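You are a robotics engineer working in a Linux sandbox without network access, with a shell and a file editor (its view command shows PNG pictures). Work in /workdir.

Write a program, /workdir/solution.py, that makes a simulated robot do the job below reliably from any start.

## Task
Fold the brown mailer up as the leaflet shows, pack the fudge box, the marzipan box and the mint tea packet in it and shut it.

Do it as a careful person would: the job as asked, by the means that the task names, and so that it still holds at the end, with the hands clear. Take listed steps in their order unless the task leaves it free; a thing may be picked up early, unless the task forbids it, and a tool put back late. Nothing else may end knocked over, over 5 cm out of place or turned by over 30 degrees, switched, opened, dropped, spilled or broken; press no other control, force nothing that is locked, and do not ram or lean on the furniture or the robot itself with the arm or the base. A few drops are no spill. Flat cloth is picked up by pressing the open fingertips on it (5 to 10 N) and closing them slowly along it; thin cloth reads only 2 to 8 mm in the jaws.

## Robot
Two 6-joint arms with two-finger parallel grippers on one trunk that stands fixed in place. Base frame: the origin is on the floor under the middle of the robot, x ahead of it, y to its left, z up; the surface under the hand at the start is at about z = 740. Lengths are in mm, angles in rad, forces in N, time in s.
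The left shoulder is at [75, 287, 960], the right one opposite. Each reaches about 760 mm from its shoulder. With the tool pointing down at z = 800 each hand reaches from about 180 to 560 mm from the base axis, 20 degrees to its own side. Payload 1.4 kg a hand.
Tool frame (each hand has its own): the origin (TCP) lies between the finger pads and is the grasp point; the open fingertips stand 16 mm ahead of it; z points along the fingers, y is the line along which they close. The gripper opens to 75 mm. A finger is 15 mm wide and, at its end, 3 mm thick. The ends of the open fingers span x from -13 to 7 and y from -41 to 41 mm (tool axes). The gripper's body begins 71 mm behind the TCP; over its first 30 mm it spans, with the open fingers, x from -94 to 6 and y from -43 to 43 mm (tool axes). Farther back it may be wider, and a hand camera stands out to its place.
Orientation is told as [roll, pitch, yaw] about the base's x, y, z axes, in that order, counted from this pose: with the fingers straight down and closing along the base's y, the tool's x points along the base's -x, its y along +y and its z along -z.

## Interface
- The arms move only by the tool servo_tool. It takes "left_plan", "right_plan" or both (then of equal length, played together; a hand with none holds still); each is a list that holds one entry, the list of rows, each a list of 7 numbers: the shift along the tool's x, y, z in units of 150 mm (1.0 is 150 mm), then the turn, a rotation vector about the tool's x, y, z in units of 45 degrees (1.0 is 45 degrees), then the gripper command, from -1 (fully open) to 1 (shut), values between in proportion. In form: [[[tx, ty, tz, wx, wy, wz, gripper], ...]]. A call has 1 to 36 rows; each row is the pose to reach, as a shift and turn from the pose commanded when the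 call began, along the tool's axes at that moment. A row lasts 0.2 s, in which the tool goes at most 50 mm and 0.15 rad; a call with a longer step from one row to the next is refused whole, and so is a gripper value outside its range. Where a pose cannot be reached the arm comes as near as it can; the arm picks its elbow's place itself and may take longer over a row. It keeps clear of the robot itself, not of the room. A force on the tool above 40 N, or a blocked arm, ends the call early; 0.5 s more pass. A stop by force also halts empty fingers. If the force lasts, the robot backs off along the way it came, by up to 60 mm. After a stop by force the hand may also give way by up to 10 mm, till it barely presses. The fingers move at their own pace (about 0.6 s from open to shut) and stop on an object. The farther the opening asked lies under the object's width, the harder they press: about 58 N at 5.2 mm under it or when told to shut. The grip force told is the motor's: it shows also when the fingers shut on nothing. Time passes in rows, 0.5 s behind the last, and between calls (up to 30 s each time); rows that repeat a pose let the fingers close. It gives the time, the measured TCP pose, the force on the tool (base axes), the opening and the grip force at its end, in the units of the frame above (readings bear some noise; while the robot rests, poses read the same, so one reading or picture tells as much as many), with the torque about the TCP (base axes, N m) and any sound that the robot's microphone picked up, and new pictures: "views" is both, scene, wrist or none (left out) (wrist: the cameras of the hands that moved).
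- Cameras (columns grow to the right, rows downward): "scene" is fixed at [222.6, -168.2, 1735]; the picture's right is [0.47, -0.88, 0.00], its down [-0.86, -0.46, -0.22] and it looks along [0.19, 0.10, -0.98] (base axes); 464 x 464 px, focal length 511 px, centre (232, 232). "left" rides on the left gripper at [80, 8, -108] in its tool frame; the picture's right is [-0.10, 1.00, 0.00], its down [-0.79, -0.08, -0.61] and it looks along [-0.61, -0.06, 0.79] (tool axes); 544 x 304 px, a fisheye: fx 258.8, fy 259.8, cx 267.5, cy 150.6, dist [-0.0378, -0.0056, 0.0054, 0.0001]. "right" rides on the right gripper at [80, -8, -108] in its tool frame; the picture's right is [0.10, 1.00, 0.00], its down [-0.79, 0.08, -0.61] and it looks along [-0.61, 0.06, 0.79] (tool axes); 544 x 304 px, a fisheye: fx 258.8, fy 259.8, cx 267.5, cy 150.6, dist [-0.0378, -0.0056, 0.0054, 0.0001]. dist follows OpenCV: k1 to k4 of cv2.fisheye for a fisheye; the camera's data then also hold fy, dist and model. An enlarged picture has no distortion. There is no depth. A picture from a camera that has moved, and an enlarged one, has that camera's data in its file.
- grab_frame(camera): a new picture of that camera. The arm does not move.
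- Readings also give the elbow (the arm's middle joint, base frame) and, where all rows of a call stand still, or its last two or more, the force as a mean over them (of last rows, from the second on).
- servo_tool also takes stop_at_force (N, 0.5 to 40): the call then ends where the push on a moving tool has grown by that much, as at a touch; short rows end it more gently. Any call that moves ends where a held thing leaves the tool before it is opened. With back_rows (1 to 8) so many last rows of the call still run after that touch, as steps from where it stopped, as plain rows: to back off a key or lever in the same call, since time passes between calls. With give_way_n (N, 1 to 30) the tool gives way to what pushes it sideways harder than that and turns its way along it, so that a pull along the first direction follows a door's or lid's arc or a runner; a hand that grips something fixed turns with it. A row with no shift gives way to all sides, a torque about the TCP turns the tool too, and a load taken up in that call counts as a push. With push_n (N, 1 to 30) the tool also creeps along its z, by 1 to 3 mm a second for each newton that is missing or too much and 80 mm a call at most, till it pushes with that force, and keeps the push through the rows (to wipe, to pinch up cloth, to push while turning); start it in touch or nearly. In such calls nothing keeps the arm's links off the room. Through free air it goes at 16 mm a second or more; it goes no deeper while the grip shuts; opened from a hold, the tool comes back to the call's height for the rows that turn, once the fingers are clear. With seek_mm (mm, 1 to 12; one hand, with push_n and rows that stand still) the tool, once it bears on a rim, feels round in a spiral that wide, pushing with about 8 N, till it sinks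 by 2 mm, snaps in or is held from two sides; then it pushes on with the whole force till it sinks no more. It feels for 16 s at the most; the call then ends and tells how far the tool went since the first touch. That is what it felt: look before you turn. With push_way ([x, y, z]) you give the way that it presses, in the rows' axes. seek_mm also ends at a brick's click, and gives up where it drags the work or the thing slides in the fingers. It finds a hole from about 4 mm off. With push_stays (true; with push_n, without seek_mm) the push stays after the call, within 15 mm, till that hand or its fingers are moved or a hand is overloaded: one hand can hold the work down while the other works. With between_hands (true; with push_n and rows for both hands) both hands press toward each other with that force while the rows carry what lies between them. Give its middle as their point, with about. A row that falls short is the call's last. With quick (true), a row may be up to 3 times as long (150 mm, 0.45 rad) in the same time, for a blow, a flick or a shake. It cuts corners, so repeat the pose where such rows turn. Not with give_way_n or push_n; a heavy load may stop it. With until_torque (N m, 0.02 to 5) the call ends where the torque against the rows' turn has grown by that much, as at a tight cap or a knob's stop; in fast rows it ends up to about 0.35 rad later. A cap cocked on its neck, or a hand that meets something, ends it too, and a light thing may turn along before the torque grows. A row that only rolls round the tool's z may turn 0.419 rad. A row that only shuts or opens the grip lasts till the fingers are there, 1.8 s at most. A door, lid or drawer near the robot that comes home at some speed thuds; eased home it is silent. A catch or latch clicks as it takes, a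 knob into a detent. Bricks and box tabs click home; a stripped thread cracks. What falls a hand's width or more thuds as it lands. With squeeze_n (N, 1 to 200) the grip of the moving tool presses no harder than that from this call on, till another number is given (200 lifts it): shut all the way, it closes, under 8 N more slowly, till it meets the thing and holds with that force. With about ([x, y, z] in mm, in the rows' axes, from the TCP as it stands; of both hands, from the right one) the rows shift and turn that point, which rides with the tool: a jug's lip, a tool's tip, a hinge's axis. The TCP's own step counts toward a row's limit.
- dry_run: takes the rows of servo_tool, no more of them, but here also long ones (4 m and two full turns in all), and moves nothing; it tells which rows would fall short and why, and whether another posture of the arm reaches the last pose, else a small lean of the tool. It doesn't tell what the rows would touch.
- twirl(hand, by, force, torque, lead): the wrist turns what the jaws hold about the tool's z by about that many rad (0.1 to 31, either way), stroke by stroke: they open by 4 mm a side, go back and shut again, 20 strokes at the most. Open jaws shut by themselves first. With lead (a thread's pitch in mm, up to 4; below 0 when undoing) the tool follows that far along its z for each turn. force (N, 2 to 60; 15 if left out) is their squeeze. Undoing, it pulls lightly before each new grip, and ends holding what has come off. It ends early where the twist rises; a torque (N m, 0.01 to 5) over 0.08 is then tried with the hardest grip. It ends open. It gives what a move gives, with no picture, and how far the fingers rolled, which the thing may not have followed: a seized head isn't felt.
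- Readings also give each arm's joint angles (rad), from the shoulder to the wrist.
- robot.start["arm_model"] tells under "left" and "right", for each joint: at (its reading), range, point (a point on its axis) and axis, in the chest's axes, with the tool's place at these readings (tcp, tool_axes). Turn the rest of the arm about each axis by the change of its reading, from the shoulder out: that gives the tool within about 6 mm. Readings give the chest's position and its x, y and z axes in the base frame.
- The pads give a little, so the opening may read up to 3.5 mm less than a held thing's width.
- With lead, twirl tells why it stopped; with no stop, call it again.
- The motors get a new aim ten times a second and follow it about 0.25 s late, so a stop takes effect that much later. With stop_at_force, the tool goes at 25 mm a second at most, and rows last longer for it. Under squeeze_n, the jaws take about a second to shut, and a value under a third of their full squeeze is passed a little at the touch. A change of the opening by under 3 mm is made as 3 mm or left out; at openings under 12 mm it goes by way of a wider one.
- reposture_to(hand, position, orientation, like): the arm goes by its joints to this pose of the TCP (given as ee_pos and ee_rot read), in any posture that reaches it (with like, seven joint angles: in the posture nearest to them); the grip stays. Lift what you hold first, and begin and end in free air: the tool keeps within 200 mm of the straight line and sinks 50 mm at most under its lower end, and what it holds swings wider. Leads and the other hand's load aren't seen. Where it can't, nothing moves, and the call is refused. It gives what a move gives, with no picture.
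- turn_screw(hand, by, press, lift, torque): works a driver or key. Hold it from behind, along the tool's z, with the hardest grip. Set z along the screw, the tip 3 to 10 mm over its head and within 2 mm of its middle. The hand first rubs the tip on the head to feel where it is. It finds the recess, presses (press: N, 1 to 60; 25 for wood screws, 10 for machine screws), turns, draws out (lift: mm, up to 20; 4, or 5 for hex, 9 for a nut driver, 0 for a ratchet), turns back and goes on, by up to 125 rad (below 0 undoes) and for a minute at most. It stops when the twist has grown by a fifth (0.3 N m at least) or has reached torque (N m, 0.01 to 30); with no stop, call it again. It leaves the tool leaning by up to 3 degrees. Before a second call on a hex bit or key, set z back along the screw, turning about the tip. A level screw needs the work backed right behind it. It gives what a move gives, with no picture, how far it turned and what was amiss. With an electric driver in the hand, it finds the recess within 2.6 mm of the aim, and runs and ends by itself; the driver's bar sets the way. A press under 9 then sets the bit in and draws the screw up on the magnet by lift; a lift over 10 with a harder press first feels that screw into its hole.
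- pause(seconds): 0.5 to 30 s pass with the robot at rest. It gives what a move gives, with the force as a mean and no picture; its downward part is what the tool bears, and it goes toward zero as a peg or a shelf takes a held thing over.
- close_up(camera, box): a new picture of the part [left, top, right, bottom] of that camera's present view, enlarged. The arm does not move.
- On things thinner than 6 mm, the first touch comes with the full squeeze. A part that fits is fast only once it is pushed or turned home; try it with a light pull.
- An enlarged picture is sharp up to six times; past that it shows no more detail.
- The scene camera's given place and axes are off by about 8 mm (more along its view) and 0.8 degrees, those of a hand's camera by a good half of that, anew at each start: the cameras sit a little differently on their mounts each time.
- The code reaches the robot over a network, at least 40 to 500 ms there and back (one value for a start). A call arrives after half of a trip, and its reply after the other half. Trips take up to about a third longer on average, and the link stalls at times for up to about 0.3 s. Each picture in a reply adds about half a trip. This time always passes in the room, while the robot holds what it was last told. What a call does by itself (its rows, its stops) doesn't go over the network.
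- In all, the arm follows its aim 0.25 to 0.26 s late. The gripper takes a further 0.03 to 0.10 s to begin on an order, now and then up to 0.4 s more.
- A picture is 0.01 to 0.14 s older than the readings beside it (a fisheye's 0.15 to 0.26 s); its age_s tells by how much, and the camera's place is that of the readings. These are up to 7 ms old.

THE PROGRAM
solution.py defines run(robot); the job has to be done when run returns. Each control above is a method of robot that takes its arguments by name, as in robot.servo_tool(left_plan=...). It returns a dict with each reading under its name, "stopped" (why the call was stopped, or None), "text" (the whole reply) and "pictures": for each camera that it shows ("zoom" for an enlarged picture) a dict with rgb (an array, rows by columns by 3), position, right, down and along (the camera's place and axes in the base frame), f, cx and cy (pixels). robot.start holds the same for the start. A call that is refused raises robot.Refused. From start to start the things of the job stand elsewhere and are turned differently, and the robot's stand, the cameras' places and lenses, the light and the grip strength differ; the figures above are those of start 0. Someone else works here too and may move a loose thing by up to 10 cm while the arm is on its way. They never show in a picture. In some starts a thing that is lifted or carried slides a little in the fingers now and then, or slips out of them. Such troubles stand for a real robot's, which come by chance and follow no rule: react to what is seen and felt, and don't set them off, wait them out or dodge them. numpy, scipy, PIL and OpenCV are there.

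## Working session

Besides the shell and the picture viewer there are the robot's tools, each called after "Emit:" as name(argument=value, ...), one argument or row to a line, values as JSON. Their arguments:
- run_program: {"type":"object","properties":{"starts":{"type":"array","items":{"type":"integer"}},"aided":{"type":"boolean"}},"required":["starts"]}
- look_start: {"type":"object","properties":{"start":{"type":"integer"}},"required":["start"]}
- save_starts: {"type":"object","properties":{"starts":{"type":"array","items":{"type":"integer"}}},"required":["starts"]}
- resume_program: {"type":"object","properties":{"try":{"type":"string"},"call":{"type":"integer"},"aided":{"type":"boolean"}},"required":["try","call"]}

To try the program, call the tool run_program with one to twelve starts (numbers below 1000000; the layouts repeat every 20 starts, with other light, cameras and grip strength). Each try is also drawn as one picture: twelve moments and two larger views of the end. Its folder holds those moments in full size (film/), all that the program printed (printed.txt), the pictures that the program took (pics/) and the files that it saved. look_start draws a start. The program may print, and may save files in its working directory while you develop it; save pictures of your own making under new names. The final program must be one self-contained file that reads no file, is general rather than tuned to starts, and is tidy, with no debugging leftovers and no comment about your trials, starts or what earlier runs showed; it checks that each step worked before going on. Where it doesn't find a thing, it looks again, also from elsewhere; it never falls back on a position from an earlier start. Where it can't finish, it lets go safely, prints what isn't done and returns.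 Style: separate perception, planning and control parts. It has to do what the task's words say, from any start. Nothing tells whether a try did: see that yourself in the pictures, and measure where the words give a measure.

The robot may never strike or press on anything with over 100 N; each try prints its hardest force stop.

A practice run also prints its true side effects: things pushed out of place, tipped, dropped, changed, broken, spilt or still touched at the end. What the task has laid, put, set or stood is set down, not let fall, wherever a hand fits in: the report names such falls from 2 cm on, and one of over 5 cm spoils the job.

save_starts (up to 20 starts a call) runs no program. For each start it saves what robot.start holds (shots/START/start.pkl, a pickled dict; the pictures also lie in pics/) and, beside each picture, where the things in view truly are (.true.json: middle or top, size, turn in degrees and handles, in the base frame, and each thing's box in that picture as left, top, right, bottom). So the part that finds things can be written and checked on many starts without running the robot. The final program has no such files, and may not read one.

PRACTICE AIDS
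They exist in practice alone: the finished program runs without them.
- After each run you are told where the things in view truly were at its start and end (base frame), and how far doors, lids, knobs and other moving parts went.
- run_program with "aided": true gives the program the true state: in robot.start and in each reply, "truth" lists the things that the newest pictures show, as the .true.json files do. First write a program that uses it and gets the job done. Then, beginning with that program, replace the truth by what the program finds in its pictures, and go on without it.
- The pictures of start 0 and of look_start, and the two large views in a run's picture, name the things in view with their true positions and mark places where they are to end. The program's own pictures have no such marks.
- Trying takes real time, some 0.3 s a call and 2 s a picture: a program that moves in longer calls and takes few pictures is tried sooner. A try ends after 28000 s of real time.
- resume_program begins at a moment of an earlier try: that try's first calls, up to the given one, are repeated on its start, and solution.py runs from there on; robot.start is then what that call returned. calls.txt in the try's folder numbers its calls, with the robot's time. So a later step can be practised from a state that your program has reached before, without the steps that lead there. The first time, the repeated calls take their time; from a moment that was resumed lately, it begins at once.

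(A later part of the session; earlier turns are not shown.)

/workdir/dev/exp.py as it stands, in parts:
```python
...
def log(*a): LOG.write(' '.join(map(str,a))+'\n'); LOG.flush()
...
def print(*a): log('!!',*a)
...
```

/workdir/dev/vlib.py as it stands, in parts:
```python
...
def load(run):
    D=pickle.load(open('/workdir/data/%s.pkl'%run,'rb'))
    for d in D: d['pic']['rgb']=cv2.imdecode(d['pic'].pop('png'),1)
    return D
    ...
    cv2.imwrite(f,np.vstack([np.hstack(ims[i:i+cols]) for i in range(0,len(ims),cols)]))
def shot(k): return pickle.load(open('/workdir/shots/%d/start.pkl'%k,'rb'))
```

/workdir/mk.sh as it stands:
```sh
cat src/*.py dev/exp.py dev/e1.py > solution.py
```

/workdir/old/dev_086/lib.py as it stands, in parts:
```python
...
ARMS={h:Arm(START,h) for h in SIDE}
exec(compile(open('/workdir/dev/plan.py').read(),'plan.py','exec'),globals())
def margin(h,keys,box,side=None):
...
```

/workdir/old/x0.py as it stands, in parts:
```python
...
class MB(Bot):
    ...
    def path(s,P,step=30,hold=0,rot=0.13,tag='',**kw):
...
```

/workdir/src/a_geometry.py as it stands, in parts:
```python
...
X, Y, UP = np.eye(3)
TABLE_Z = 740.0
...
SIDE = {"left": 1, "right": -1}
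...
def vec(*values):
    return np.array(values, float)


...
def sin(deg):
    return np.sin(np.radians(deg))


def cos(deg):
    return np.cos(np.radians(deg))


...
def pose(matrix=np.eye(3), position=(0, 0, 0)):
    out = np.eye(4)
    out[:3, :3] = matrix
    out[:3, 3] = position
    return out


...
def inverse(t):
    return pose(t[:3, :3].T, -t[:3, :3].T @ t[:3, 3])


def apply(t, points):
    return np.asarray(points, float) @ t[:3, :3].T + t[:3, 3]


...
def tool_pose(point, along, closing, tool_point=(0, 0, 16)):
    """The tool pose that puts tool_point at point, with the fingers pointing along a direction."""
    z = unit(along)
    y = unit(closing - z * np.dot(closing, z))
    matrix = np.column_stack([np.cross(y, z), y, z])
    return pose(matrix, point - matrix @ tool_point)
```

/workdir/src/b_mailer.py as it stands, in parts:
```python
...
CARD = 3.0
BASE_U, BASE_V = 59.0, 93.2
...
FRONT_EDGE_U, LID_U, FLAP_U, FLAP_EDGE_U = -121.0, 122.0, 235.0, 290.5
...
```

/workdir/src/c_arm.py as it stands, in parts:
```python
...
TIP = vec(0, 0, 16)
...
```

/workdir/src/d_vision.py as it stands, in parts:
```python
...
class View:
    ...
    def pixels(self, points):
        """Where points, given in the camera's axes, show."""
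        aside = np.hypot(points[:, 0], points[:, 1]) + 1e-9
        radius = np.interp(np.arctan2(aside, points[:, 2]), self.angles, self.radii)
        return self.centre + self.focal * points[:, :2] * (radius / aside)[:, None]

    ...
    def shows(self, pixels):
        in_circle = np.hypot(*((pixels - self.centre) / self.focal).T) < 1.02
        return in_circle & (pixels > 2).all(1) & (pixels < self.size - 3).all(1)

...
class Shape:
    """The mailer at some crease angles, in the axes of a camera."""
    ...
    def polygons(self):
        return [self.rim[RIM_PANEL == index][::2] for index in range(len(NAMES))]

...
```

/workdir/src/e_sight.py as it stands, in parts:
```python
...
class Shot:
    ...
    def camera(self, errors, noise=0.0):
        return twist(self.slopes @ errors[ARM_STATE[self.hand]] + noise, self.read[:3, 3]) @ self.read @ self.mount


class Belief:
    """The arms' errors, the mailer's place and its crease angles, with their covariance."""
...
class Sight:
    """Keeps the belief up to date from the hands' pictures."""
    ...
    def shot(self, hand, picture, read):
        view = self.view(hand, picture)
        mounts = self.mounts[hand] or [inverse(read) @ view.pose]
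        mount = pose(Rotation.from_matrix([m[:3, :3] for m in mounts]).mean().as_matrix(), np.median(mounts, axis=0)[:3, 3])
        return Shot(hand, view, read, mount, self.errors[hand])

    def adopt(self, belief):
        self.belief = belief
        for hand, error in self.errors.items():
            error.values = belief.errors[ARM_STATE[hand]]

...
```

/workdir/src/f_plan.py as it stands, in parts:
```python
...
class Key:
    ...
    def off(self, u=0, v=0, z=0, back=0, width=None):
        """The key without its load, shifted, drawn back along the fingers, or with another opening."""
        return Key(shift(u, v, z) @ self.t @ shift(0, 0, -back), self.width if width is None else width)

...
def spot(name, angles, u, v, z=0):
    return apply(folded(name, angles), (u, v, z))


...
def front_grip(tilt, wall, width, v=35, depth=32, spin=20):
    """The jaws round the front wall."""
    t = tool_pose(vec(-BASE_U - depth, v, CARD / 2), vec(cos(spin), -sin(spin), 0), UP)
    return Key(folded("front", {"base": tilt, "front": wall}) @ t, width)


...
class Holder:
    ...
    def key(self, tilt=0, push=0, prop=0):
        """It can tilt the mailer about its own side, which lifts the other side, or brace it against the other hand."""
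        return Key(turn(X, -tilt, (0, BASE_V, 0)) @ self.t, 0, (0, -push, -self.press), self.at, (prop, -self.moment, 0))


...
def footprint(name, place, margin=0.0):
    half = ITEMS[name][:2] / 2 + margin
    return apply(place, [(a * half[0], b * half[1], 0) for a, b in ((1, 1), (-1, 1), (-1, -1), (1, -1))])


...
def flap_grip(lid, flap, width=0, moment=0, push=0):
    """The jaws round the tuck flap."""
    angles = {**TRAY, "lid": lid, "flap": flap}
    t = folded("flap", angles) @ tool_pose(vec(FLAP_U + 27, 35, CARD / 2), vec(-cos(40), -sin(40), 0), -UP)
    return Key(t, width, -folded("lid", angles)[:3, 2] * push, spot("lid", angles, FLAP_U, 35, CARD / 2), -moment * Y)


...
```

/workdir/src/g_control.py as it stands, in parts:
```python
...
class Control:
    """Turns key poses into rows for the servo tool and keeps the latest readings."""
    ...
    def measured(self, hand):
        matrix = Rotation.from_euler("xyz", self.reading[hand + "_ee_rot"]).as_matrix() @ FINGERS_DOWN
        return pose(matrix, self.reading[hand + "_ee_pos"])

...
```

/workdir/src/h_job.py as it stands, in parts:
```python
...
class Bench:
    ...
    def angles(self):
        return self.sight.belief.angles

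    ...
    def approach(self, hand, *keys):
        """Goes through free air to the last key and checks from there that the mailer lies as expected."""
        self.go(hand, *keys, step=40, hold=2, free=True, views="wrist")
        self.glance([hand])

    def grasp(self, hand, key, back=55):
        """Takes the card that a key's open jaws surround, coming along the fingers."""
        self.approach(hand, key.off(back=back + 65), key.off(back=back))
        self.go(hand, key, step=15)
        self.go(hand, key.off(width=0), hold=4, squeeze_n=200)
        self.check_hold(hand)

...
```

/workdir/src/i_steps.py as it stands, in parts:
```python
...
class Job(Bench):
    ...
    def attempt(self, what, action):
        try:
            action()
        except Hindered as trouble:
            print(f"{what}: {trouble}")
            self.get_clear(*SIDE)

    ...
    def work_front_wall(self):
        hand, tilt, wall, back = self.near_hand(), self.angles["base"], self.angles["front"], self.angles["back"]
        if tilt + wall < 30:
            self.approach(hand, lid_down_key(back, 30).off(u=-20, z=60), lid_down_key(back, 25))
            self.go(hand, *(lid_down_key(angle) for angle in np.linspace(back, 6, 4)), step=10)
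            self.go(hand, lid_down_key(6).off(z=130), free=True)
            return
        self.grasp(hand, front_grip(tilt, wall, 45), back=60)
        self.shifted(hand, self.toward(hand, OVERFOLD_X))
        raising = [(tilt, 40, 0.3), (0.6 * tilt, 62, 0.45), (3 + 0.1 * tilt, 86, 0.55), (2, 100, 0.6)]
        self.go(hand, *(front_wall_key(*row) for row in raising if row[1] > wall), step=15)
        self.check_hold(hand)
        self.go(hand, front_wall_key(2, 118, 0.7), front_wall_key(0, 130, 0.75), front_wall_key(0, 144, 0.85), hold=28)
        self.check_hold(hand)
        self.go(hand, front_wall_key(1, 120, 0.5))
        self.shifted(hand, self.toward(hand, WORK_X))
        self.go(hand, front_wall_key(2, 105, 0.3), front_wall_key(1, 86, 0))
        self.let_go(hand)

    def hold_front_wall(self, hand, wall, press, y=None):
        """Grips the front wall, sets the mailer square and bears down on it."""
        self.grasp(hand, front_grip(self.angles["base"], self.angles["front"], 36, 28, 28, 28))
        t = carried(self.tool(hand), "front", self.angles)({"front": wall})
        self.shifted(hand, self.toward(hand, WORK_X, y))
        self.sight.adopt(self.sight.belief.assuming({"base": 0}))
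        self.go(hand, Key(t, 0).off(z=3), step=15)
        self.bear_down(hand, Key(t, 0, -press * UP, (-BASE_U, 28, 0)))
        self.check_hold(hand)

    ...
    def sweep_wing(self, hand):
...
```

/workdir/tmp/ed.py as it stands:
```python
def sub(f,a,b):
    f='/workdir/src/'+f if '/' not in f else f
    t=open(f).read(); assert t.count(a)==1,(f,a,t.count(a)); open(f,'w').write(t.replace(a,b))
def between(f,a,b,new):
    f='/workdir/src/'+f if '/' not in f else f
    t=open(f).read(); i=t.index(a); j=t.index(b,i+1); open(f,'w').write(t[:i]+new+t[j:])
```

```bash
cd /workdir && grep -n "hand out of\|left the tool\|SURVEY" runs/114_start10/log.txt | head -3 | cut -c1-200; grep -n "^#" runs/114_start10/log.txt | sed -n '183,189p' | cut -c1-30; ./lg 114_start10 190 10-10 | sed -n 33,42p; cat tmp/v.py; ls runs/114_start10/pics | grep -c png; sed -n '183,190p' runs/114_start10/calls.txt | cut -c1-120
```

```text
16:#35.7 L[112. 227.  29.] F[0. 0. 0.] w26  row 3 (left hand): the held thing left the tool; the command  
18:#36.2 L[112. 227.  29.] F[ 1. -0. -0.] w0  row 1 (left hand): the held thing left the tool; the command  
21:SURVEY n2 sh0.98  d[-2. -0.]-0.4 
235:#489.4 L[171. 217.  15.] F
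236:#492.9 L[172. 227.  14.] F
237:#494.2 L[173. 219.  26.] F
238:#496.9 L[-46. 203.  29.] F
239:#499.6 L[-21.  51.  70.] F
240:#501.3 L[-20.  50.  69.] F
241:#502.7 L[-20.  49.  69.] F
205 L[146 189 156] F[-3 1 2] w75 R[144 -190 155] F[-6 -4 -1] w75
206 L[-68 298 178] F[5 2 1] w75 R[-65 -301 181] F[3 2 1] w75
207 L[-42 212 172] F[-4 -1 -2] w75 R[-40 -213 174] F[-6 -3 -1] w75
fetch fudg [-2 0] -4 at [366 241] yaw -4 merit 0.05 pitch 18 to [342 332]
208 L[-27 114 87] F[0 1 3] w75
!! packing the fudge box: it is not where it was
209 L[-49 116 152] F[-1 1 -3] w75
210 L[-41 214 174] F[-4 -2 -1] w75 R[-39 -212 174] F[-2 -1 0] w75
S@210 n2 sh0.88 d[-3 -1]-0.5
211 L[-35 7 124] F[-5 3 0] w75
import sys,glob,pickle,numpy as np,cv2
# v.py [run] cams scale cols idx...   (film = last film frame)
a=sys.argv[1:]; d=sorted(glob.glob('/workdir/runs/'+(a[0] if a[0]!='-' else '')+'*'))[-1]; sc=float(a[2]); cols=int(a[3])
ims=[]
for c in a[1].split(','):
    fs=sorted(glob.glob(d+'/film/*.png')) if c=='film' else sorted(glob.glob(d+'/pics/*_'+c+'.png'))
    for i in (a[4:] or ['-1']):
        if -len(fs)<=int(i)<len(fs):
            im=cv2.imread(fs[int(i)]); im=im[:,120:520] if c=='film' else im
            cv2.putText(im,fs[int(i)].split('/')[-1][:-4],(3,14),0,.5,(0,255,255)); ims.append(cv2.resize(im,None,fx=sc,fy=sc,interpolation=cv2.INTER_AREA if sc<1 else cv2.INTER_CUBIC))
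rows=[ims[i:i+cols] for i in range(0,len(ims),cols)]
W=max(sum(i.shape[1] for i in r) for r in rows); out=[]
for r in rows:
    H=max(i.shape[0] for i in r); o=np.zeros((H,W,3),np.uint8); x=0
    for i in r: o[:i.shape[0],x:x+i.shape[1]]=i; x+=i.shape[1]
    out.append(o)
cv2.imwrite('/workdir/tmp/a.png',np.vstack(out))
207
183 489.4 s servo_tool
184 492.9 s servo_tool
185 494.2 s servo_tool
186 496.9 s servo_tool
187 499.6 s servo_tool
188 501.3 s servo_tool
189 502.7 s servo_tool
190 505.0 s servo_tool
```

```bash
cd /workdir && python3 - <<'E'
import glob,json
for f in sorted(glob.glob('runs/114_start10/pics/*left.json')):
    j=json.load(open(f))
    p=j['position']
    if 520<p[0]+0<680 and p[1]>300 and int(f.split('/')[-1][:3])>100: print(f[-14:],[round(x) for x in p],{k:v for k,v in j.items() if 'time' in k})
E
ls runs/114_start10/pics/*left.png | grep -n "" | sed -n '1p;$p'
```

```text
1:runs/114_start10/pics/000_left.png
125:runs/114_start10/pics/294_left.png
```

```bash
cd /workdir && python3 - <<'E'
import glob,json
fs=sorted(glob.glob('runs/114_start10/pics/*left.json'))
print(open(fs[-1]).read()[:400])
for i,f in enumerate(fs):
    j=json.load(open(f)); p=j['position']
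    if p[0]>440 and p[1]>280: print(i,f[-13:-10],[round(x) for x in p],end='; ')
E
```

```text
{"position": [245.9, 390.2, 1021.9], "right": [0.2482, 0.9359, -0.2498], "down": [0.7424, -0.0181, 0.6699], "along": [0.6224, -0.3517, -0.6992], "f": 258.8, "cx": 267.5, "cy": 150.6, "fy": 259.8, "dist": [-0.0378, -0.0056, 0.0054, 0.0001], "model": "fisheye", "age_s": 0.169}
```

```bash
cd /workdir && python3 - <<'E'
import glob,json
fs=sorted(glob.glob('runs/114_start10/pics/*left.json'))
for i,f in enumerate(fs):
    j=json.load(open(f)); p=j['position']
    if p[0]>380 and p[1]>270 and i>40: print(i,f[-13:-10],[round(x) for x in p],end='; ')
E
```

```text
58 223 [415, 364, 918]; 59 224 [421, 367, 846]; 60 225 [422, 372, 845]; 61 226 [422, 370, 857]; 81 248 [384, 327, 962]; 90 258 [383, 324, 961]; 99 267 [383, 325, 960]; 117 287 [383, 325, 961]; 
```

```bash
cd /workdir && python3 tmp/v.py 114_start10 left 0.9 2 58 59 60 61 63 64
```

```text
(no output)
```

View /workdir/tmp/a.png

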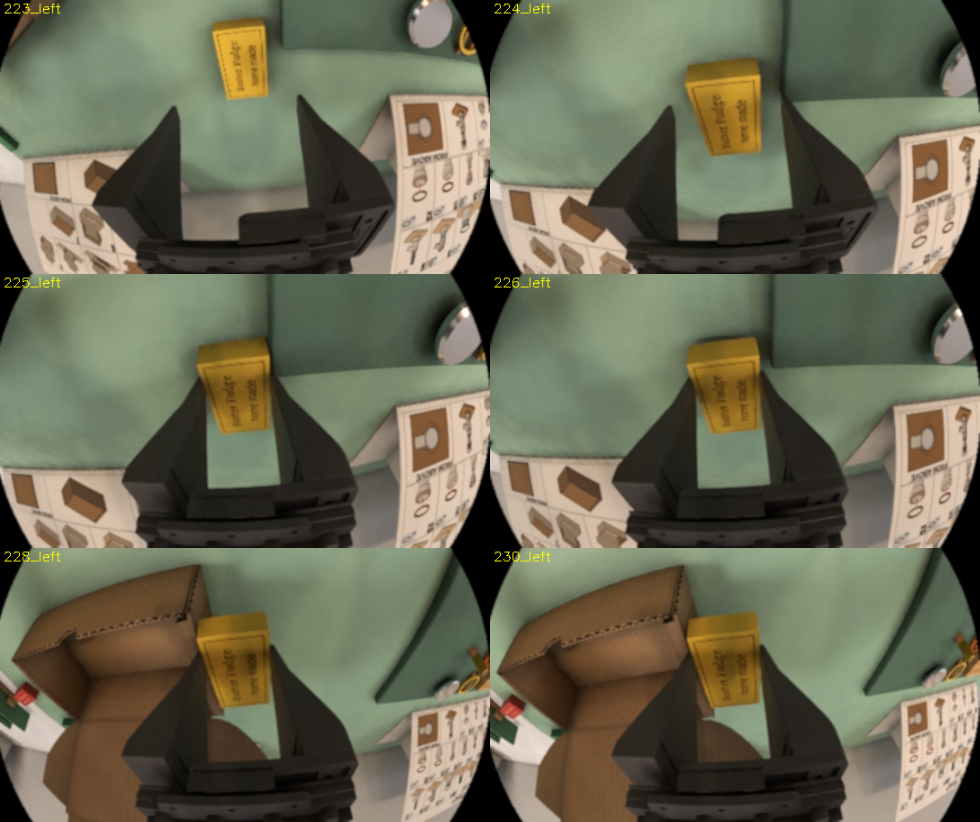

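```bash
cd /workdir && ./lg 114_start2 150 1-1 | grep -v "^[0-9]"; ./lg 114_start2 170 10-10 | sed -n '/fetch marz/,$p' | head -16; python3 - <<'E'
import glob,json
fs=sorted(glob.glob('/workdir/runs/114_start2/pics/*right.json'))
for i,f in enumerate(fs):
    j=json.load(open(f)); p=j['position']
    if i>55 and i<80: print(i,f[-14:-11],[round(x) for x in p],end='; ')
E
```

```text
--- 114_start2
== 1 make room
fetch marz [-4 3] -1 at [278 -223] yaw 25 merit 1.14 pitch 6 to [351 -243]
S@16 n2 sh0.98 d[-2 1]-0.6
S@24 n2 sh0.98 d[-1 1]-0.0
fetch marz [-7 -21] -2 at [351 -243] yaw 0 merit 1.16 pitch 18 to [370 -168]
224 R[-77 -274 87] F[0 0 3] w75
!! packing the marzipan box: it is not where it was
225 R[-96 -272 152] F[1 0 -4] w75
226 L[-34 213 172] F[-3 0 -1] w75 R[-63 -208 172] F[-5 -1 -3] w75
S@226 n2 sh0.94 d[-2 2]0.0
fetch marz [-5 2] -1 at [353 -220] yaw 1 merit 1.16 pitch 18 to [369 -169]
227 R[-72 -253 88] F[-2 -2 1] w75
228 R[-72 -263 46] F[1 2 4] w62 row 7 (right hand): limit at 49 N (the readings are from aft
!! packing the marzipan box: stopped in row 7 (right hand): the force on the tool passed its limit at 49 N (the readings are from after the stop); the commanded pose is n
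229 R[-91 -258 113] F[1 -1 -3] w75
230 L[-34 214 174] F[-2 0 -3] w75 R[-64 -207 174] F[-6 -1 -2] w75
S@230 n2 sh0.93 d[-2 2]0.1
231 L[-34 7 126] F[-3 5 -1] w75
232 L[-32 215 172] F[-5 -1 -1] w75
packed? marz False (array([-42., -256., 9]), '-2', 0)
56 236 [257, -56, 791]; 57 237 [257, -56, 788]; 58 238 [257, -56, 786]; 59 239 [258, -56, 787]; 60 240 [197, -59, 855]; 61 242 [249, -229, 1024]; 62 253 [249, -228, 1024]; 63 257 [478, -118, 925]; 64 258 [485, -121, 841]; 65 259 [487, -120, 838]; 66 260 [487, -121, 862]; 67 261 [230, -184, 862]; 68 262 [242, -24, 904]; 69 263 [243, -11, 845]; 70 264 [244, -11, 844]; 71 265 [209, 3, 945]; 72 266 [251, -226, 1022]; 73 269 [211, -252, 920]; 74 271 [190, -254, 985]; 75 272 [251, -228, 1022]; 76 273 [213, -233, 920]; 77 274 [216, -236, 881]; 78 275 [196, -233, 949]; 79 276 [248, -227, 1024]; 
```

```bash
cd /workdir && python3 - <<'E'
import cv2,numpy as np,glob
d='/workdir/runs/114_start2/'
a=[cv2.imread(d+'pics/%03d_right.png'%i) for i in (273,274)]
s=cv2.imread(d+'pics/000_scene.png'); f=cv2.imread(sorted(glob.glob(d+'film/*.png'))[-2])[:,120:520]
H=608
o=np.zeros((H,544+464,3),np.uint8); o[:,:544]=np.vstack(a); o[:464,544:]=s
cv2.imwrite('/workdir/tmp/a.png',o)
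E
```

```text
(no output)
```

View /workdir/tmp/a.png

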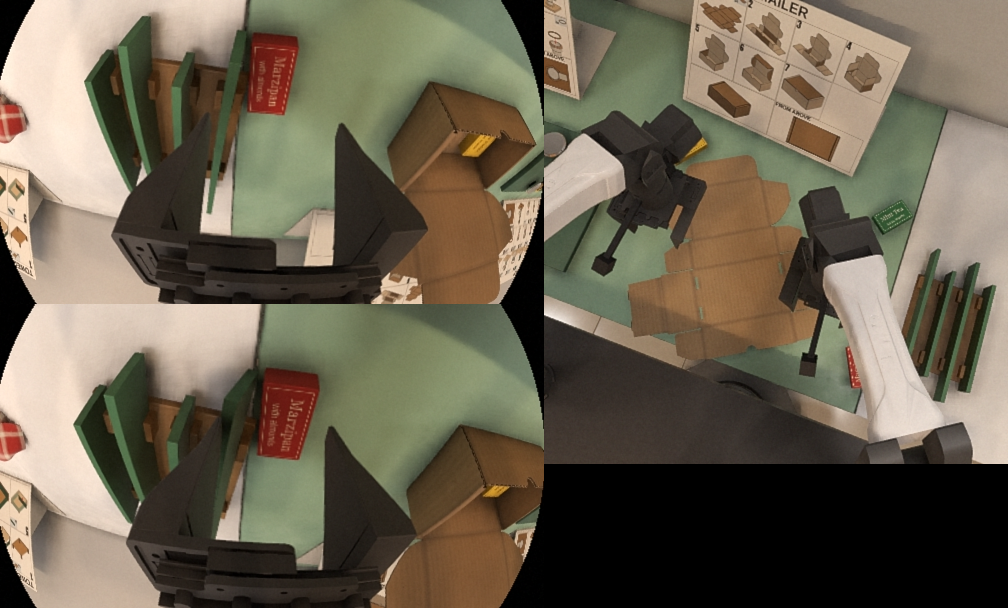

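```bash
cd /workdir && cat > tmp/rect.py <<'E'
import sys; sys.path.insert(0,'/workdir/dev')
from lib import *
ims=[]
for s in range(20):
    st=pickle.load(open('shots/%d/start.pkl'%s,'rb')); p=st['pictures']['scene']
    xs=np.arange(720,160,-3.5); ys=np.arange(540,-540,-3.5); G=np.stack(np.meshgrid(xs,ys,indexing='ij'),-1); P=np.dstack([G,np.full(G.shape[:2],740)])-p['position']
    d=P@p['along']; u=p['cx']+p['f']*(P@p['right'])/d; v=p['cy']+p['f']*(P@p['down'])/d
    im=cv2.remap(np.array(p['rgb'])[...,::-1].copy(),u.astype('f4'),v.astype('f4'),cv2.INTER_LINEAR)
    for y in range(-400,401,200): cv2.line(im,(int((540-y)/3.5),0),(int((540-y)/3.5),8),(0,255,255))
    cv2.putText(im,str(s),(2,150),0,.5,(0,255,255)); ims.append(im)
cv2.imwrite('tmp/a.png',np.vstack([np.hstack(ims[i:i+4]) for i in range(0,20,4)]))
E
python3 tmp/rect.py
```

```text
(no output)
```

View /workdir/tmp/a.png

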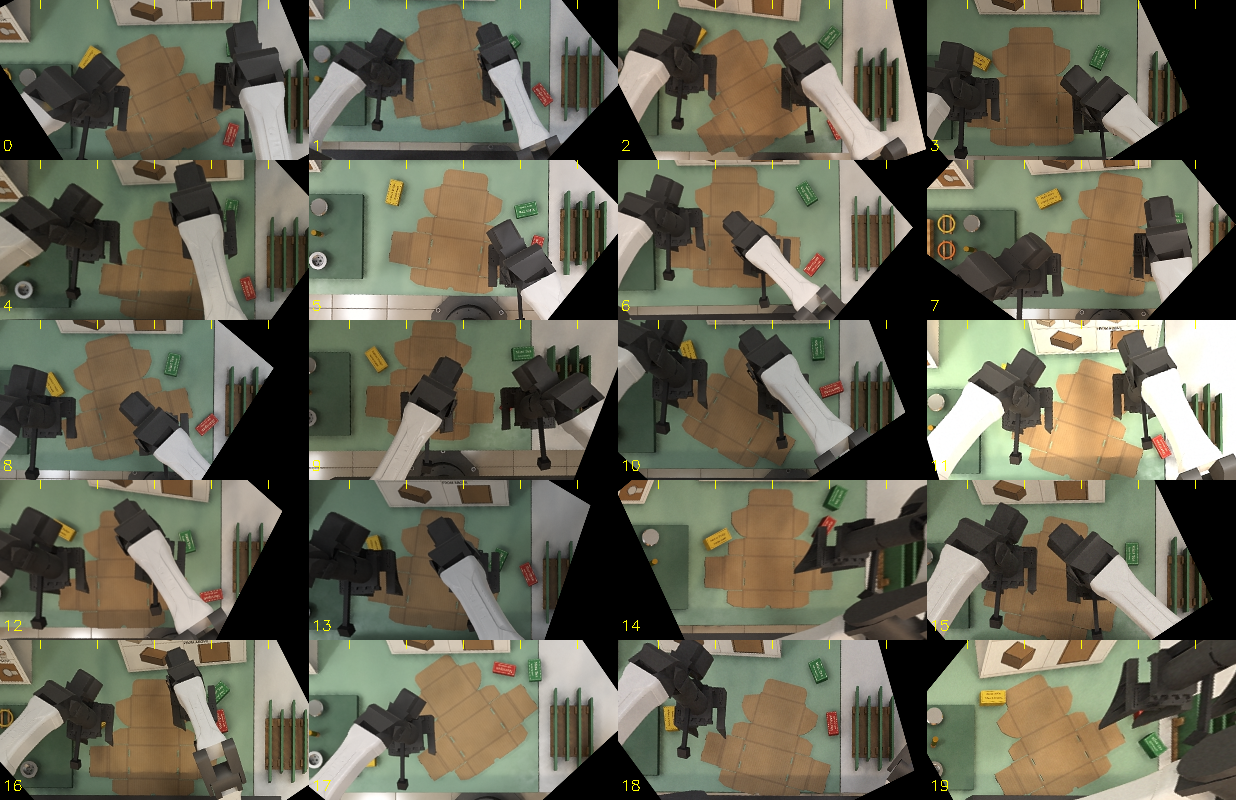

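```bash
cd /workdir && sed -n 1,135p src/d_vision.py; ls -d runs/*/data3.pkl | sed 's/runs.//;s/.data3.pkl//' | tr '\n' ' '
```

```text
# ---------------------------------------------------------------- perception: pictures

CARD_TINT = vec(0.24, 0.37)
GRIPPER_IN_PICTURE = np.s_[280:300, 200:340]
COARSE = 4


def ramp(values, zero, one):
    return np.clip((values - zero) / (one - zero), 0, 1)


def tints(rgb):
    """Log ratios red to green and green to blue, and the log brightness."""
    logs = np.log(cv2.GaussianBlur(rgb.astype(np.float32), (0, 0), 0.7) + 4)
    return logs[..., 0] - logs[..., 1], logs[..., 1] - logs[..., 2], logs.max(2)


def colour_cast(rgb):
    """How far the card in a picture is off its usual tint; None if little card shows."""
    red, yellow, light = tints(rgb)
    card = (red > 0.13) & (red < 0.42) & (yellow > 0.27) & (yellow < 0.65) & (light > np.log(90))
    return vec(np.median(red[card]), np.median(yellow[card])) - CARD_TINT if card.mean() > 0.03 else None


class View:
    """A hand's picture, its camera, and how much each pixel looks like card, like a hand or like an item."""

    def __init__(self, picture, cast):
        axes = np.column_stack([picture["right"], picture["down"], picture["along"]])
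        self.pose = pose(Rotation.from_matrix(axes).as_matrix(), picture["position"])
        self.focal, self.centre = vec(picture["f"], picture["fy"]), vec(picture["cx"], picture["cy"])
        self.angles = np.linspace(0, 1.45, 300)
        self.radii = self.angles * np.polyval([*picture["dist"][::-1], 1], self.angles ** 2)
        self.rgb = picture["rgb"]
        red, yellow, self.light = tints(self.rgb)
        self.red, self.yellow = red, yellow = red - float(cast[0]), yellow - float(cast[1])
        brown, off_brown = 0.53 * red + 0.85 * yellow, 0.85 * red - 0.53 * yellow
        over_hand = self.light - float(np.median(self.light[GRIPPER_IN_PICTURE]))
        self.card = ramp(brown - 0.14 * ramp(over_hand, 0.7, 0.2), 0.27, 0.38) * ramp(abs(off_brown + 0.01), 0.17, 0.08)
        self.items = {"fudge box": ramp(yellow, 0.7, 0.9) * ramp(off_brown, -0.12, -0.22) * ramp(red, -0.1, 0),
                      "marzipan box": ramp(red, 0.35, 0.55) * ramp(off_brown, 0.17, 0.3),
                      "mint tea packet": ramp(0.7 * yellow - 0.7 * red, 0.42, 0.58) * ramp(red, -0.15, -0.27)}
        coloured = np.maximum.reduce(list(self.items.values()))
        self.dark = ramp(over_hand + 0.35 * ramp(off_brown, -0.08, -0.16), 0.85, 0.65) * (1 - np.maximum(self.card, coloured))
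        self.cover = np.maximum(self.dark, coloured)
        self.size = vec(*self.light.shape[::-1])
        self.evidence = cv2.resize(self.card - np.clip(1 - self.card - self.cover, 0, 1), None, fx=1 / COARSE,
                                   fy=1 / COARSE, interpolation=cv2.INTER_AREA)

    def pixels(self, points):
        """Where points, given in the camera's axes, show."""
        aside = np.hypot(points[:, 0], points[:, 1]) + 1e-9
        radius = np.interp(np.arctan2(aside, points[:, 2]), self.angles, self.radii)
        return self.centre + self.focal * points[:, :2] * (radius / aside)[:, None]

    def rays(self, pixels):
        """The directions, in the camera's axes, in which pixels look."""
        flat = (pixels - self.centre) / self.focal
        radius = np.hypot(flat[:, 0], flat[:, 1]) + 1e-9
        angle = np.interp(radius, self.radii, self.angles)
        return np.column_stack([flat * (np.sin(angle) / radius)[:, None], np.cos(angle)])

    def shows(self, pixels):
        in_circle = np.hypot(*((pixels - self.centre) / self.focal).T) < 1.02
        return in_circle & (pixels > 2).all(1) & (pixels < self.size - 3).all(1)

    def profiles(self, layer, pixels, normals, steps):
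        """A layer's values along each normal, averaged a little across it."""
        along = pixels[:, None] + normals[:, None] * steps[:, None]
        sideways = (normals[:, ::-1] * (1.5, -1.5))[:, None]
        return np.mean([cv2.remap(layer, (along + k * sideways).astype(np.float32), None, cv2.INTER_LINEAR,
                                  borderMode=cv2.BORDER_REPLICATE) for k in (-1, 0, 1)], axis=0)

    def card_within(self, polygons):
        """How much more card than ground shows within polygons, given in the camera's axes."""
        mask = np.zeros(self.evidence.shape, np.uint8)
        corners = ((self.pixels(np.vstack(polygons)) + 0.5) / COARSE - 0.5) * 16
        for polygon in np.split(corners.astype(np.int32), np.cumsum([len(p) for p in polygons])[:-1]):
            cv2.fillPoly(mask, [polygon], 1, shift=4)
        return float((mask * self.evidence).sum())


# ---------------------------------------------------------------- perception: fitting outlines to pictures

def twist(x, about=(0, 0, 0)):
    """The motion of a shift x[:3] and a turn x[3:] about a point."""
    matrix = rotation(np.radians(x[3:6]))
    return pose(matrix, x[:3] + about - matrix @ about)


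def rigid_slopes(points, outward, frame):
    """How far points go outward for each unit of a twist in a frame's own axes."""
    matrix = frame[:3, :3]
    return np.hstack([outward @ matrix, np.radians(np.cross(points - frame[:3, 3], outward) @ matrix)])


class Outline:
    """Points of a model's outline in a camera's axes, and how they go outward with each parameter."""

    def __init__(self, points, outward, slopes, lengths, before_itself=None):
        self.points, self.outward, self.slopes, self.lengths = points, outward, slopes, lengths
        self.before_itself = np.zeros(len(points), bool) if before_itself is None else before_itself


class Looks:
    """What tells a thing in a view: its own pixels, those that may hide it, and the layers that change at its edge."""

    def __init__(self, view, own, cover, layers):
        self.view, self.own, self.cover, self.layers = view, own, cover, layers

    def edges(self, pixels, normals, before_itself, spreads):
        """The likeliest offset of the edge along each normal, its clearness (0 to 1), and whether it is covered."""
        reach = int(min(45, 3 * spreads.max() + 3))
        steps = np.arange(-reach - 7.0, reach + 8)
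        own, cover, light = (self.view.profiles(layer, pixels, normals, steps)
                             for layer in (self.own, self.cover, self.view.light))

        def mean(values, first, last):
            return sum(values[:, 7 + k:8 + k + 2 * reach] for k in range(first, last + 1)) / (last + 1 - first)

        ground = np.clip(1 - own - cover, 0, 1)
        to_ground = (0.5 * (mean(ground, 1, 1) - mean(ground, -1, -1) + mean(ground, 1, 3) - mean(ground, -3, -1))
                     * ramp(mean(own, -7, -2), 0.15, 0.6))
        to_itself = (np.tanh(abs(mean(light, 1, 2) - mean(light, -2, -1)) / 0.25)
                     * ramp(mean(own, -7, -1), 0.3, 0.7) * ramp(mean(own, 2, 6), 0.5, 0.9))
        strength = np.where(before_itself[:, None], to_itself, to_ground)
        offsets = steps[7:-7]
        peaks = (strength >= np.roll(strength, 1, 1)) & (strength >= np.roll(strength, -1, 1))
        best = (peaks * strength / (1 + (offsets / (1.5 * spreads[:, None])) ** 2)).argmax(1)
        found = offsets[best] + ~before_itself * self.halfway(pixels + normals * offsets[best][:, None], normals)
        covered = np.maximum(mean(cover, -6, -3), mean(cover, 2, 5))[:, reach] > 0.5
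        return found, ramp(strength[np.arange(len(best)), best], 0.15, 0.6), covered

088_start5 089_start5 090_start5 091_start5 092_start5 093_start5 094_start5 095_start5 096_start5 097_start1 097_start3 097_start7 098_start3 099_start3 100_start3 101_start3 102_start3 103_start3 104_start3 105_start3 106_start1 106_start3 106_start7 107_start3 108_start3 109_start3 110_start1 111_start10 111_start2 111_start4 111_start7 113_start4 114_start10 114_start2 114_start4 114_start7 
```

```bash
cd /workdir && cat > dev/replay.py <<'E'
from lib import *
import json
def picture(f):
    p={k:(np.array(v) if isinstance(v,list) else v) for k,v in json.load(open(f[:-4]+'.json')).items()}; p['rgb']=cv2.imread(f)[...,::-1].copy(); return p
def cam(p): return pose(Rotation.from_matrix(np.column_stack([p['right'],p['down'],p['along']])).as_matrix(),p['position'])
def calibrated(run):
    d=glob.glob('/workdir/runs/'+run+'*')[0]; D=pickle.load(open(d+'/data3.pkl','rb')); st=pickle.load(open(d+'/state3.pkl','rb'))[0]
    class R: start=D['start']
    c=Control(R); S=Sight(c.errors); S.casts,S.mounts=D['casts'],D['mounts']; S.adopt(Belief(*st['belief'])); S.items=st['items']; shots=[]
    for h in SIDE:
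        ps=[picture(f) for f in sorted(glob.glob(d+'/pics/*_%s.png'%h))[:7]]; m=inverse(c.measured(h))@cam(ps[0])
        shots+=[S.shot(h,p,cam(p)@inverse(m)) for p in ps]
    return c,S,shots,d
E
cat > tmp/fl.py <<'E'
import sys; sys.path.insert(0,'/workdir/dev')
from replay import *
CELL=5.
xs=np.arange(150,750,CELL); ys=np.arange(-550,550,CELL)
GRID=np.stack(np.meshgrid(xs,ys,[TABLE_Z],indexing='ij'),-1).reshape(-1,3)
def cells(poly): return np.int32(np.round((np.asarray(poly)[:,1::-1]-(ys[0],xs[0]))/CELL))
def grown(m,mm): k=int(mm/CELL)*2+1; return cv2.dilate(m,cv2.getStructuringElement(cv2.MORPH_ELLIPSE,(k,k)))
def bare(S,shots):
    blank=np.zeros((len(xs),len(ys)),np.uint8)
    for p in Shape(S.belief.box,np.zeros(17)).polygons(): cv2.fillPoly(blank,[cells(p)],1)
    ring=(grown(blank,25)-grown(blank,10)).ravel()>0
    votes=np.zeros(len(GRID))
    for sh in shots:
        v=sh.view; P=apply(inverse(sh.camera(S.belief.errors)),GRID); px=v.pixels(P); ok=v.shows(px)
        g=np.sqrt(sum(cv2.Sobel(cv2.GaussianBlur(l,(0,0),1.2),cv2.CV_32F,*d,scale=1/8)**2 for l in (v.light,v.red,v.yellow) for d in ((1,0),(0,1))))
        plain=(g<TH)&(v.card<.3)&(v.dark<.5)
        plain=cv2.erode(plain.astype(np.uint8),np.ones((3,3),np.uint8))
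        lab=cv2.connectedComponents(plain,connectivity=4)[1]
        L=np.zeros(len(GRID),int); L[ok]=lab[tuple(np.int32(px[ok]).T[::-1])]
        n=np.bincount(L[ring],minlength=L.max()+1); n[0]=0
        votes+=n[L]>=8
    return blank,votes.reshape(blank.shape)
TH=float(sys.argv[1]); ims=[]
for run in sys.argv[2:]:
    c,S,shots,d=calibrated(run); b,v=bare(S,shots)
    p=picture(d+'/pics/000_scene.png'); P=GRID-p['position']; dd=P@p['along']; u=p['cx']+p['f']*(P@p['right'])/dd; w=p['cy']+p['f']*(P@p['down'])/dd
    im=cv2.remap(p['rgb'][...,::-1].copy(),u.astype('f4').reshape(b.shape),w.astype('f4').reshape(b.shape),cv2.INTER_LINEAR)
    o=np.dstack([np.minimum(v,3)*80,np.minimum(v,3)*80,np.maximum(b*150,np.minimum(v,3)*80)]).astype(np.uint8)
    for n,t in S.items.items(): cv2.polylines(o,[cells(footprint(n,t))],1,(0,200,0))
    ims.append(cv2.resize(np.vstack([im[::-1,::-1],o[::-1,::-1]]),None,fx=1.4,fy=1.4))
while len(ims)%4: ims.append(0*ims[0])
cv2.imwrite('tmp/a.png',np.vstack([np.hstack(ims[i:i+4]) for i in range(0,len(ims),4)]))
E
time python3 tmp/fl.py 0.03 114_start2 114_start4 114_start7 114_start10 106_start1 106_start3 088_start5
```

```text
real	0m2.663s
user	0m2.431s
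sys	0m0.269s
```

View /workdir/tmp/a.png

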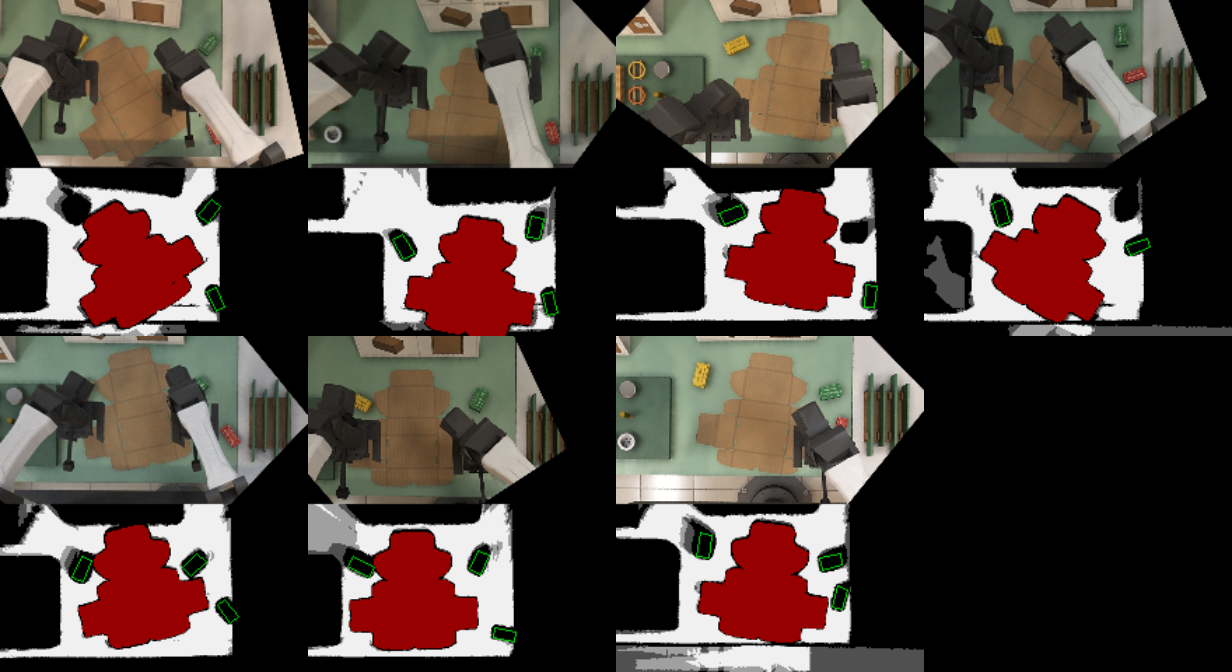

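```bash
cd /workdir && ./lg 114_start4 170 12-12 | head -17; ./lg 114_start7 170 12-12 | head -16 | tail -9; ./lg 114_start7 230 11-11 | tail -11;  ./lg 114_start7 170 8-8 | head -6
```

```text
--- 114_start4
== 12 fold the right wing
217 L[-65 54 79] F[-1 1 3] w36
 glance sh0.89/65 [2 1 0] d[-1 2]-0.5 flap:61/56
218 L[-59 27 28] F[-3 4 3] w36
219 L[-59 27 28] F[-3 2 2] w2 M[367 26]0
220 L[-57 28 29] F[-4 5 2] w2 M[369 -30]-1
221 L[-57 31 26] F[0 1 22] w2 M[369 -31]0
222 L[-57 30 26] F[1 3 20] w2
223 R[107 -119 122] F[7 -3 -3] w54
224 R[54 -47 127] F[8 -12 0] w11/3 M[371 -27]2 Rwing=15 lid=5
225 R[54 -46 126] F[6 -11 0] w11/4
226 R[45 -123 134] F[1 0 0] w56 Rwing=31
227 L[-53 65 85] F[0 -1 -2] w34 M[373 -27]2
228 L[-39 210 173] F[-5 1 -2] w75 R[-42 -209 173] F[5 0 2] w75
S@228 n2 sh0.87 Rwing=32~1.7 d[0 3]-0.4 flap:61/56
229 L[-59 55 77] F[-1 2 2] w36 lid=1
217 L[-58 33 25] F[-3 5 16] w2 M[367 -34]-1
218 L[-58 33 25] F[-2 5 20] w2
219 R[117 -120 112] F[7 -3 -3] w54 Lin=99
220 R[61 -44 133] F[-4 -2 3] w12 Rwing=168 lid=-5
221 R[61 -44 133] F[-2 -2 2] w12
222 R[60 -125 144] F[-2 1 2] w56 Rwing=98
223 L[-53 64 84] F[2 -3 -2] w34
224 L[-41 209 174] F[-6 0 -1] w75 R[-41 -209 176] F[2 0 0] w75
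225 L[0 181 214] F[4 -1 0] w75 R[1 -181 212] F[1 0 -3] w75
205 L[58 68 243] F[0 0 3] w40
 glance sh0.80/29 [-1 -5 0] d[2 13]0.2
206 L[58 35 204] F[0 1 3] w40
207 L[58 35 203] F[-6 3 0] w2
208 L[93 38 171] F[-2 1 5] w2 back=85 flap=100 lid=-24
209 L[72 36 181] F[2 1 0] w2 back=87 flap=87 lid=-16 {'left hand out of reach, ap': 'row 2 (row 2: the arm would meet the other arm; short by 18.0 mm and 0'}
!! folding the tuck flap: a pose is out of reach
210 L[24 84 206] F[3 -4 -2] w26 back=89 flap=57
211 R[-76 -84 75] F[1 1 -4] w26 M[361 20]-1 lid=-9
212 L[-39 213 170] F[-6 0 -1] w75 R[-41 -210 175] F[-5 -1 -2] w75
S@212 n2 sh0.90 flap=57~1.9 lid=-10~1.0 d[1 7]0.8
--- 114_start7
== 8 roll the first side wall
120 L[63 91 96] F[-1 1 2] w30
 glance sh0.16/11 [0 0 0] d[0 7]0.2
!! rolling the right wall: the mailer is not where it was
121 L[63 93 159] F[9 -6 1] w54
```

```bash
cd /workdir && cat > tmp/p1.py <<'E'
import sys; sys.path.insert(0,'tmp')
from ed import *
sub('h_job.py','self.approach(hand, key.off(back=back + 65), key.off(back=back))','self.approach(hand, key.off(back=back, z=65), key.off(back=back))')
sub('i_steps.py','self.grasp(hand, front_grip(tilt, wall, 45), back=60)','self.grasp(hand, front_grip(tilt, wall, 45), back=52)')
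sub('f_plan.py','tool_pose(vec(FLAP_U + 27, 35, CARD / 2), vec(-cos(40), -sin(40), 0), -UP)','tool_pose(vec(FLAP_U + 26, 45, CARD / 2), vec(-cos(45), -sin(45), 0), -UP)')
sub('f_plan.py','spot("lid", angles, FLAP_U, 35, CARD / 2)','spot("lid", angles, FLAP_U, 45, CARD / 2)')
sub('i_steps.py','self.angles["front"], 36, 28, 28, 28))','self.angles["front"], 36, 31, 28, 28))')
sub('i_steps.py','(-BASE_U, 28, 0)','(-BASE_U, 31, 0)')
E
python3 tmp/p1.py; cat > dev/e1.py <<'E'
FIX=False; WATCH=(12,13)
def fine(j,stage,least=5):
    go=j.go
    def g(h,*keys,**k):
        if j.stage in stage and len(keys)>=least:
            for q in keys[:-1]: go(h,q,**{**k,'hold':1}); log('    want',apply(q.t,TIP).round())
            return go(h,keys[-1],**k)
        return go(h,*keys,**k)
    j.go=g
def main(j,first):
    fine(j,(12,13)); j.stage=12; j.attempt('w',lambda:j.sweep_wing('right'))
E
sh mk.sh
```

```text
(no output)
```

Emit:
resume_program(
  try="114_start4",
  call=216,
  aided=true,
)

```text
start 4: the program ran to its end; ended at 656 s after 18 calls; force stops 0; side effects: none; picture: runs/115_start4/film.png
truly, at the start (base frame, mm): brown mailer middle [273.0, -35.0, 741.0], turned -98.0 degrees; fudge box middle [462.0, 206.0, 749.0], turned -149.0 degrees; brown mailer inside top [277.0, -36.0, 743.0], turned -98.0 degrees; marzipan box middle [268.0, -323.0, 749.0], turned 18.0 degrees; mint tea packet middle [535.0, -264.0, 749.0], turned -9.0 degrees; brown mailer left outer wall middle [289.0, 89.0, 741.0], turned to -0.0 degrees (shut 90.0, open 0.0); brown mailer left back ear middle [377.0, 68.0, 741.0], turned to 0.0 degrees (shut 90.0, open 0.0); brown mailer left wall top middle [294.0, 123.0, 741.0], turned to 0.0 degrees (shut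 90.0, open 0.0); brown mailer left inner wall middle [299.0, 157.0, 741.0], turned to 0.0 degrees (shut 90.0, open 0.0); brown mailer left front ear middle [200.0, 92.0, 741.0], turned to -0.0 degrees (shut 90.0, open 0.0); brown mailer back wall middle [363.0, -47.0, 741.0], turned to -0.0 degrees (shut 90.0, open 0.0); brown mailer left lid wing middle [465.0, 45.0, 741.0], turned to 0.0 degrees (shut 90.0, open 0.0); brown mailer front wall middle [183.0, -23.0, 741.0], turned to 0.0 degrees (shut 90.0, open 0.0); brown mailer right back ear middle [346.0, -162.0, 741.0], turned to 0.0 degrees (shut 90.0, open 0.0); brown mailer right inner wall middle [247.0, -227.0, 741.0], turned to 0.0 degrees (shut 90.0, open 0.0); brown mailer right wall top middle [251.0, -193.0, 741.0], turned to 0.0 degrees (shut 90.0, open 0.0)
truly, at the end (base frame, mm): brown mailer middle [367.0, -31.0, 741.0], turned -91.0 degrees; fudge box middle [366.0, 20.0, 752.0], turned 179.0 degrees; brown mailer inside top [371.0, -31.0, 743.0], turned -91.0 degrees; marzipan box middle [359.0, -30.0, 752.0], turned -1.0 degrees; mint tea packet middle [363.0, -82.0, 752.0], turned -1.0 degrees; brown mailer right lid wing middle [401.0, -110.0, 863.0], turned to 97.3 degrees (shut 90.0, open 0.0); brown mailer left wall top middle [369.0, 60.0, 805.0], turned to 80.2 degrees (shut 90.0, open 0.0); brown mailer left front ear middle [336.0, 60.0, 772.0], turned to 89.5 degrees (shut 90.0, open 0.0); brown mailer left inner wall middle [369.0, 56.0, 775.0], turned to 99.0 degrees (shut 90.0, open 0.0); brown mailer left outer wall middle [369.0, 63.0, 773.0], turned to 89.6 degrees (shut 90.0, open 0.0); brown mailer front wall middle [308.0, -29.0, 773.0], turned to 89.8 degrees (shut 90.0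, open 0.0); brown mailer right wall top middle [365.0, -121.0, 805.0], turned to 78.2 degrees (shut 90.0, open 0.0); brown mailer left back ear middle [401.0, 59.0, 771.0], turned to 89.5 degrees (shut 90.0, open 0.0); brown mailer right outer wall middle [365.0, -124.0, 773.0], turned to 89.7 degrees (shut 90.0, open 0.0); brown mailer right inner wall middle [365.0, -117.0, 775.0], turned to 101.0 degrees (shut 90.0, open 0.0); brown mailer left lid wing middle [428.0, 73.0, 863.0], turned to -0.4 degrees (shut 90.0, open 0.0)
truly, parts that move: brown mailer left outer wall turns from 90 (shut) to 0 (open) degrees: -0 at the start, -0 to 90.4 on the way, 89.6 at the end; brown mailer left back ear turns from 90 (shut) to 0 (open) degrees: 0 at the start, 0 to 152.8 on the way, 89.5 at the end; brown mailer left wall top turns from 90 (shut) to 0 (open) degrees: 0 at the start, 0 to 96.9 on the way, 80.2 at the end; brown mailer left inner wall turns from 90 (shut) to 0 (open) degrees: 0 at the start, -0.1 to 106.8 on the way, 99 at the end; brown mailer left front ear turns from 90 (shut) to 0 (open) degrees: -0 at the start, -14.8 to 143.4 on the way, 89.5 at the end; brown mailer back wall turns from 90 (shut) to 0 (open) degrees: -0 at the start, -0 to 91.2 on the way, 90.5 at the end; brown mailer left lid wing turns from 90 (shut) to 0 (open) degrees: 0 at the start, -1.4 to 0.1 on the way, -0.4 at the end; brown mailer front wall turns from 90 (shut) to 0 (open) degrees: 0 at the start, 0 to 143.4 on the way, 89.8 at the end
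```

```bash
cd /workdir && ./lg 115 150 | tail -27 | cut -c1-110; ./lg 114_start4 120 12-12 | grep "R\[[0-9]" | cut -c1-100
```

```text
 glance sh0.90/89 [1 3 0] d[0 0]-0.1 flap:61/56
218 L[-60 31 29] F[-2 3 2] w36
219 L[-60 30 29] F[-2 3 2] w2 M[367 26]1
220 L[-60 31 30] F[-4 4 0] w2 M[365 -30]-1
221 L[-60 33 27] F[-2 4 21] w2
222 L[-60 33 27] F[0 1 18] w2
223 R[108 -119 122] F[6 -3 -3] w54
224 R[88 -119 125] F[7 -2 -2] w54 Rwing=3
 want [88 119 127]
225 R[52 -113 121] F[6 -3 -2] w51 Rwing=41
 want [57 116 121]
226 R[34 -101 114] F[5 -4 -3] w56 Rwing=69
 want [41 103 115]
227 R[35 -85 117] F[3 -3 -2] w59 Rwing=87
 want [38 87 117]
228 R[40 -72 122] F[-2 -2 -1] w54 Rwing=104
 want [40 73 121]
229 R[43 -60 126] F[4 -3 -2] w46 Rwing=120 lid=-2
 want [42 61 124]
230 R[45 -50 127] F[3 -4 -1] w36 Rwing=135
 want [44 51 124]
231 R[48 -44 127] F[-2 -1 -2] w26 Rwing=149 lid=0
 want [47 45 125]
232 R[48 -42 127] F[1 -2 -2] w13 Rwing=166 lid=4
233 R[47 -122 134] F[1 -1 1] w56 Rwing=97
234 L[-57 65 84] F[-1 -1 -3] w34 M[367 -31]-1
END stage 12 cpu 0 calls 18 {'Lout': 90, 'Lbe': 90, 'Ltop': 80, 'Lin': 99, 'Lfe': 90, 'back': 90, 'Lwing': 0, 
223 R[107 -119 122] F[7 -3 -3] w54
224 R[54 -47 127] F[8 -12 0] w11/3 M[371 -27]2 Rwing=15 lid=5
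225 R[54 -46 126] F[6 -11 0] w11/4
226 R[45 -123 134] F[1 0 0] w56 Rwing=31
235 R[81 -128 123] F[4 -2 -1] w54
236 R[53 -45 125] F[4 -6 -1] w12 M[370 -23]3 Rwing=15 lid=6
237 R[53 -45 125] F[3 -6 -1] w12
238 R[45 -124 134] F[-5 3 2] w56 Rwing=26
247 R[83 -126 123] F[0 -2 -3] w54
248 R[54 -45 126] F[5 -9 0] w14/3 M[368 -24]2 Rwing=18
249 R[54 -45 126] F[5 -10 0] w14/4
250 R[47 -123 134] F[-5 2 2] w56 Rwing=29
259 R[82 -126 122] F[4 -3 -2] w53 M[368 -28]0
260 R[56 -46 125] F[3 -10 0] w13/4 M[370 -24]2 Rwing=18
261 R[56 -46 125] F[3 -10 -1] w13/4
262 R[47 -122 132] F[-5 2 2] w56 Rwing=31
271 R[82 -127 122] F[5 -2 -2] w54 M[369 -27]1
272 R[54 -46 126] F[5 -9 1] w14/4 M[369 -25]2 Rwing=18
273 R[54 -46 126] F[6 -8 0] w14/3
274 R[45 -123 133] F[1 0 1] w56 Rwing=31
```

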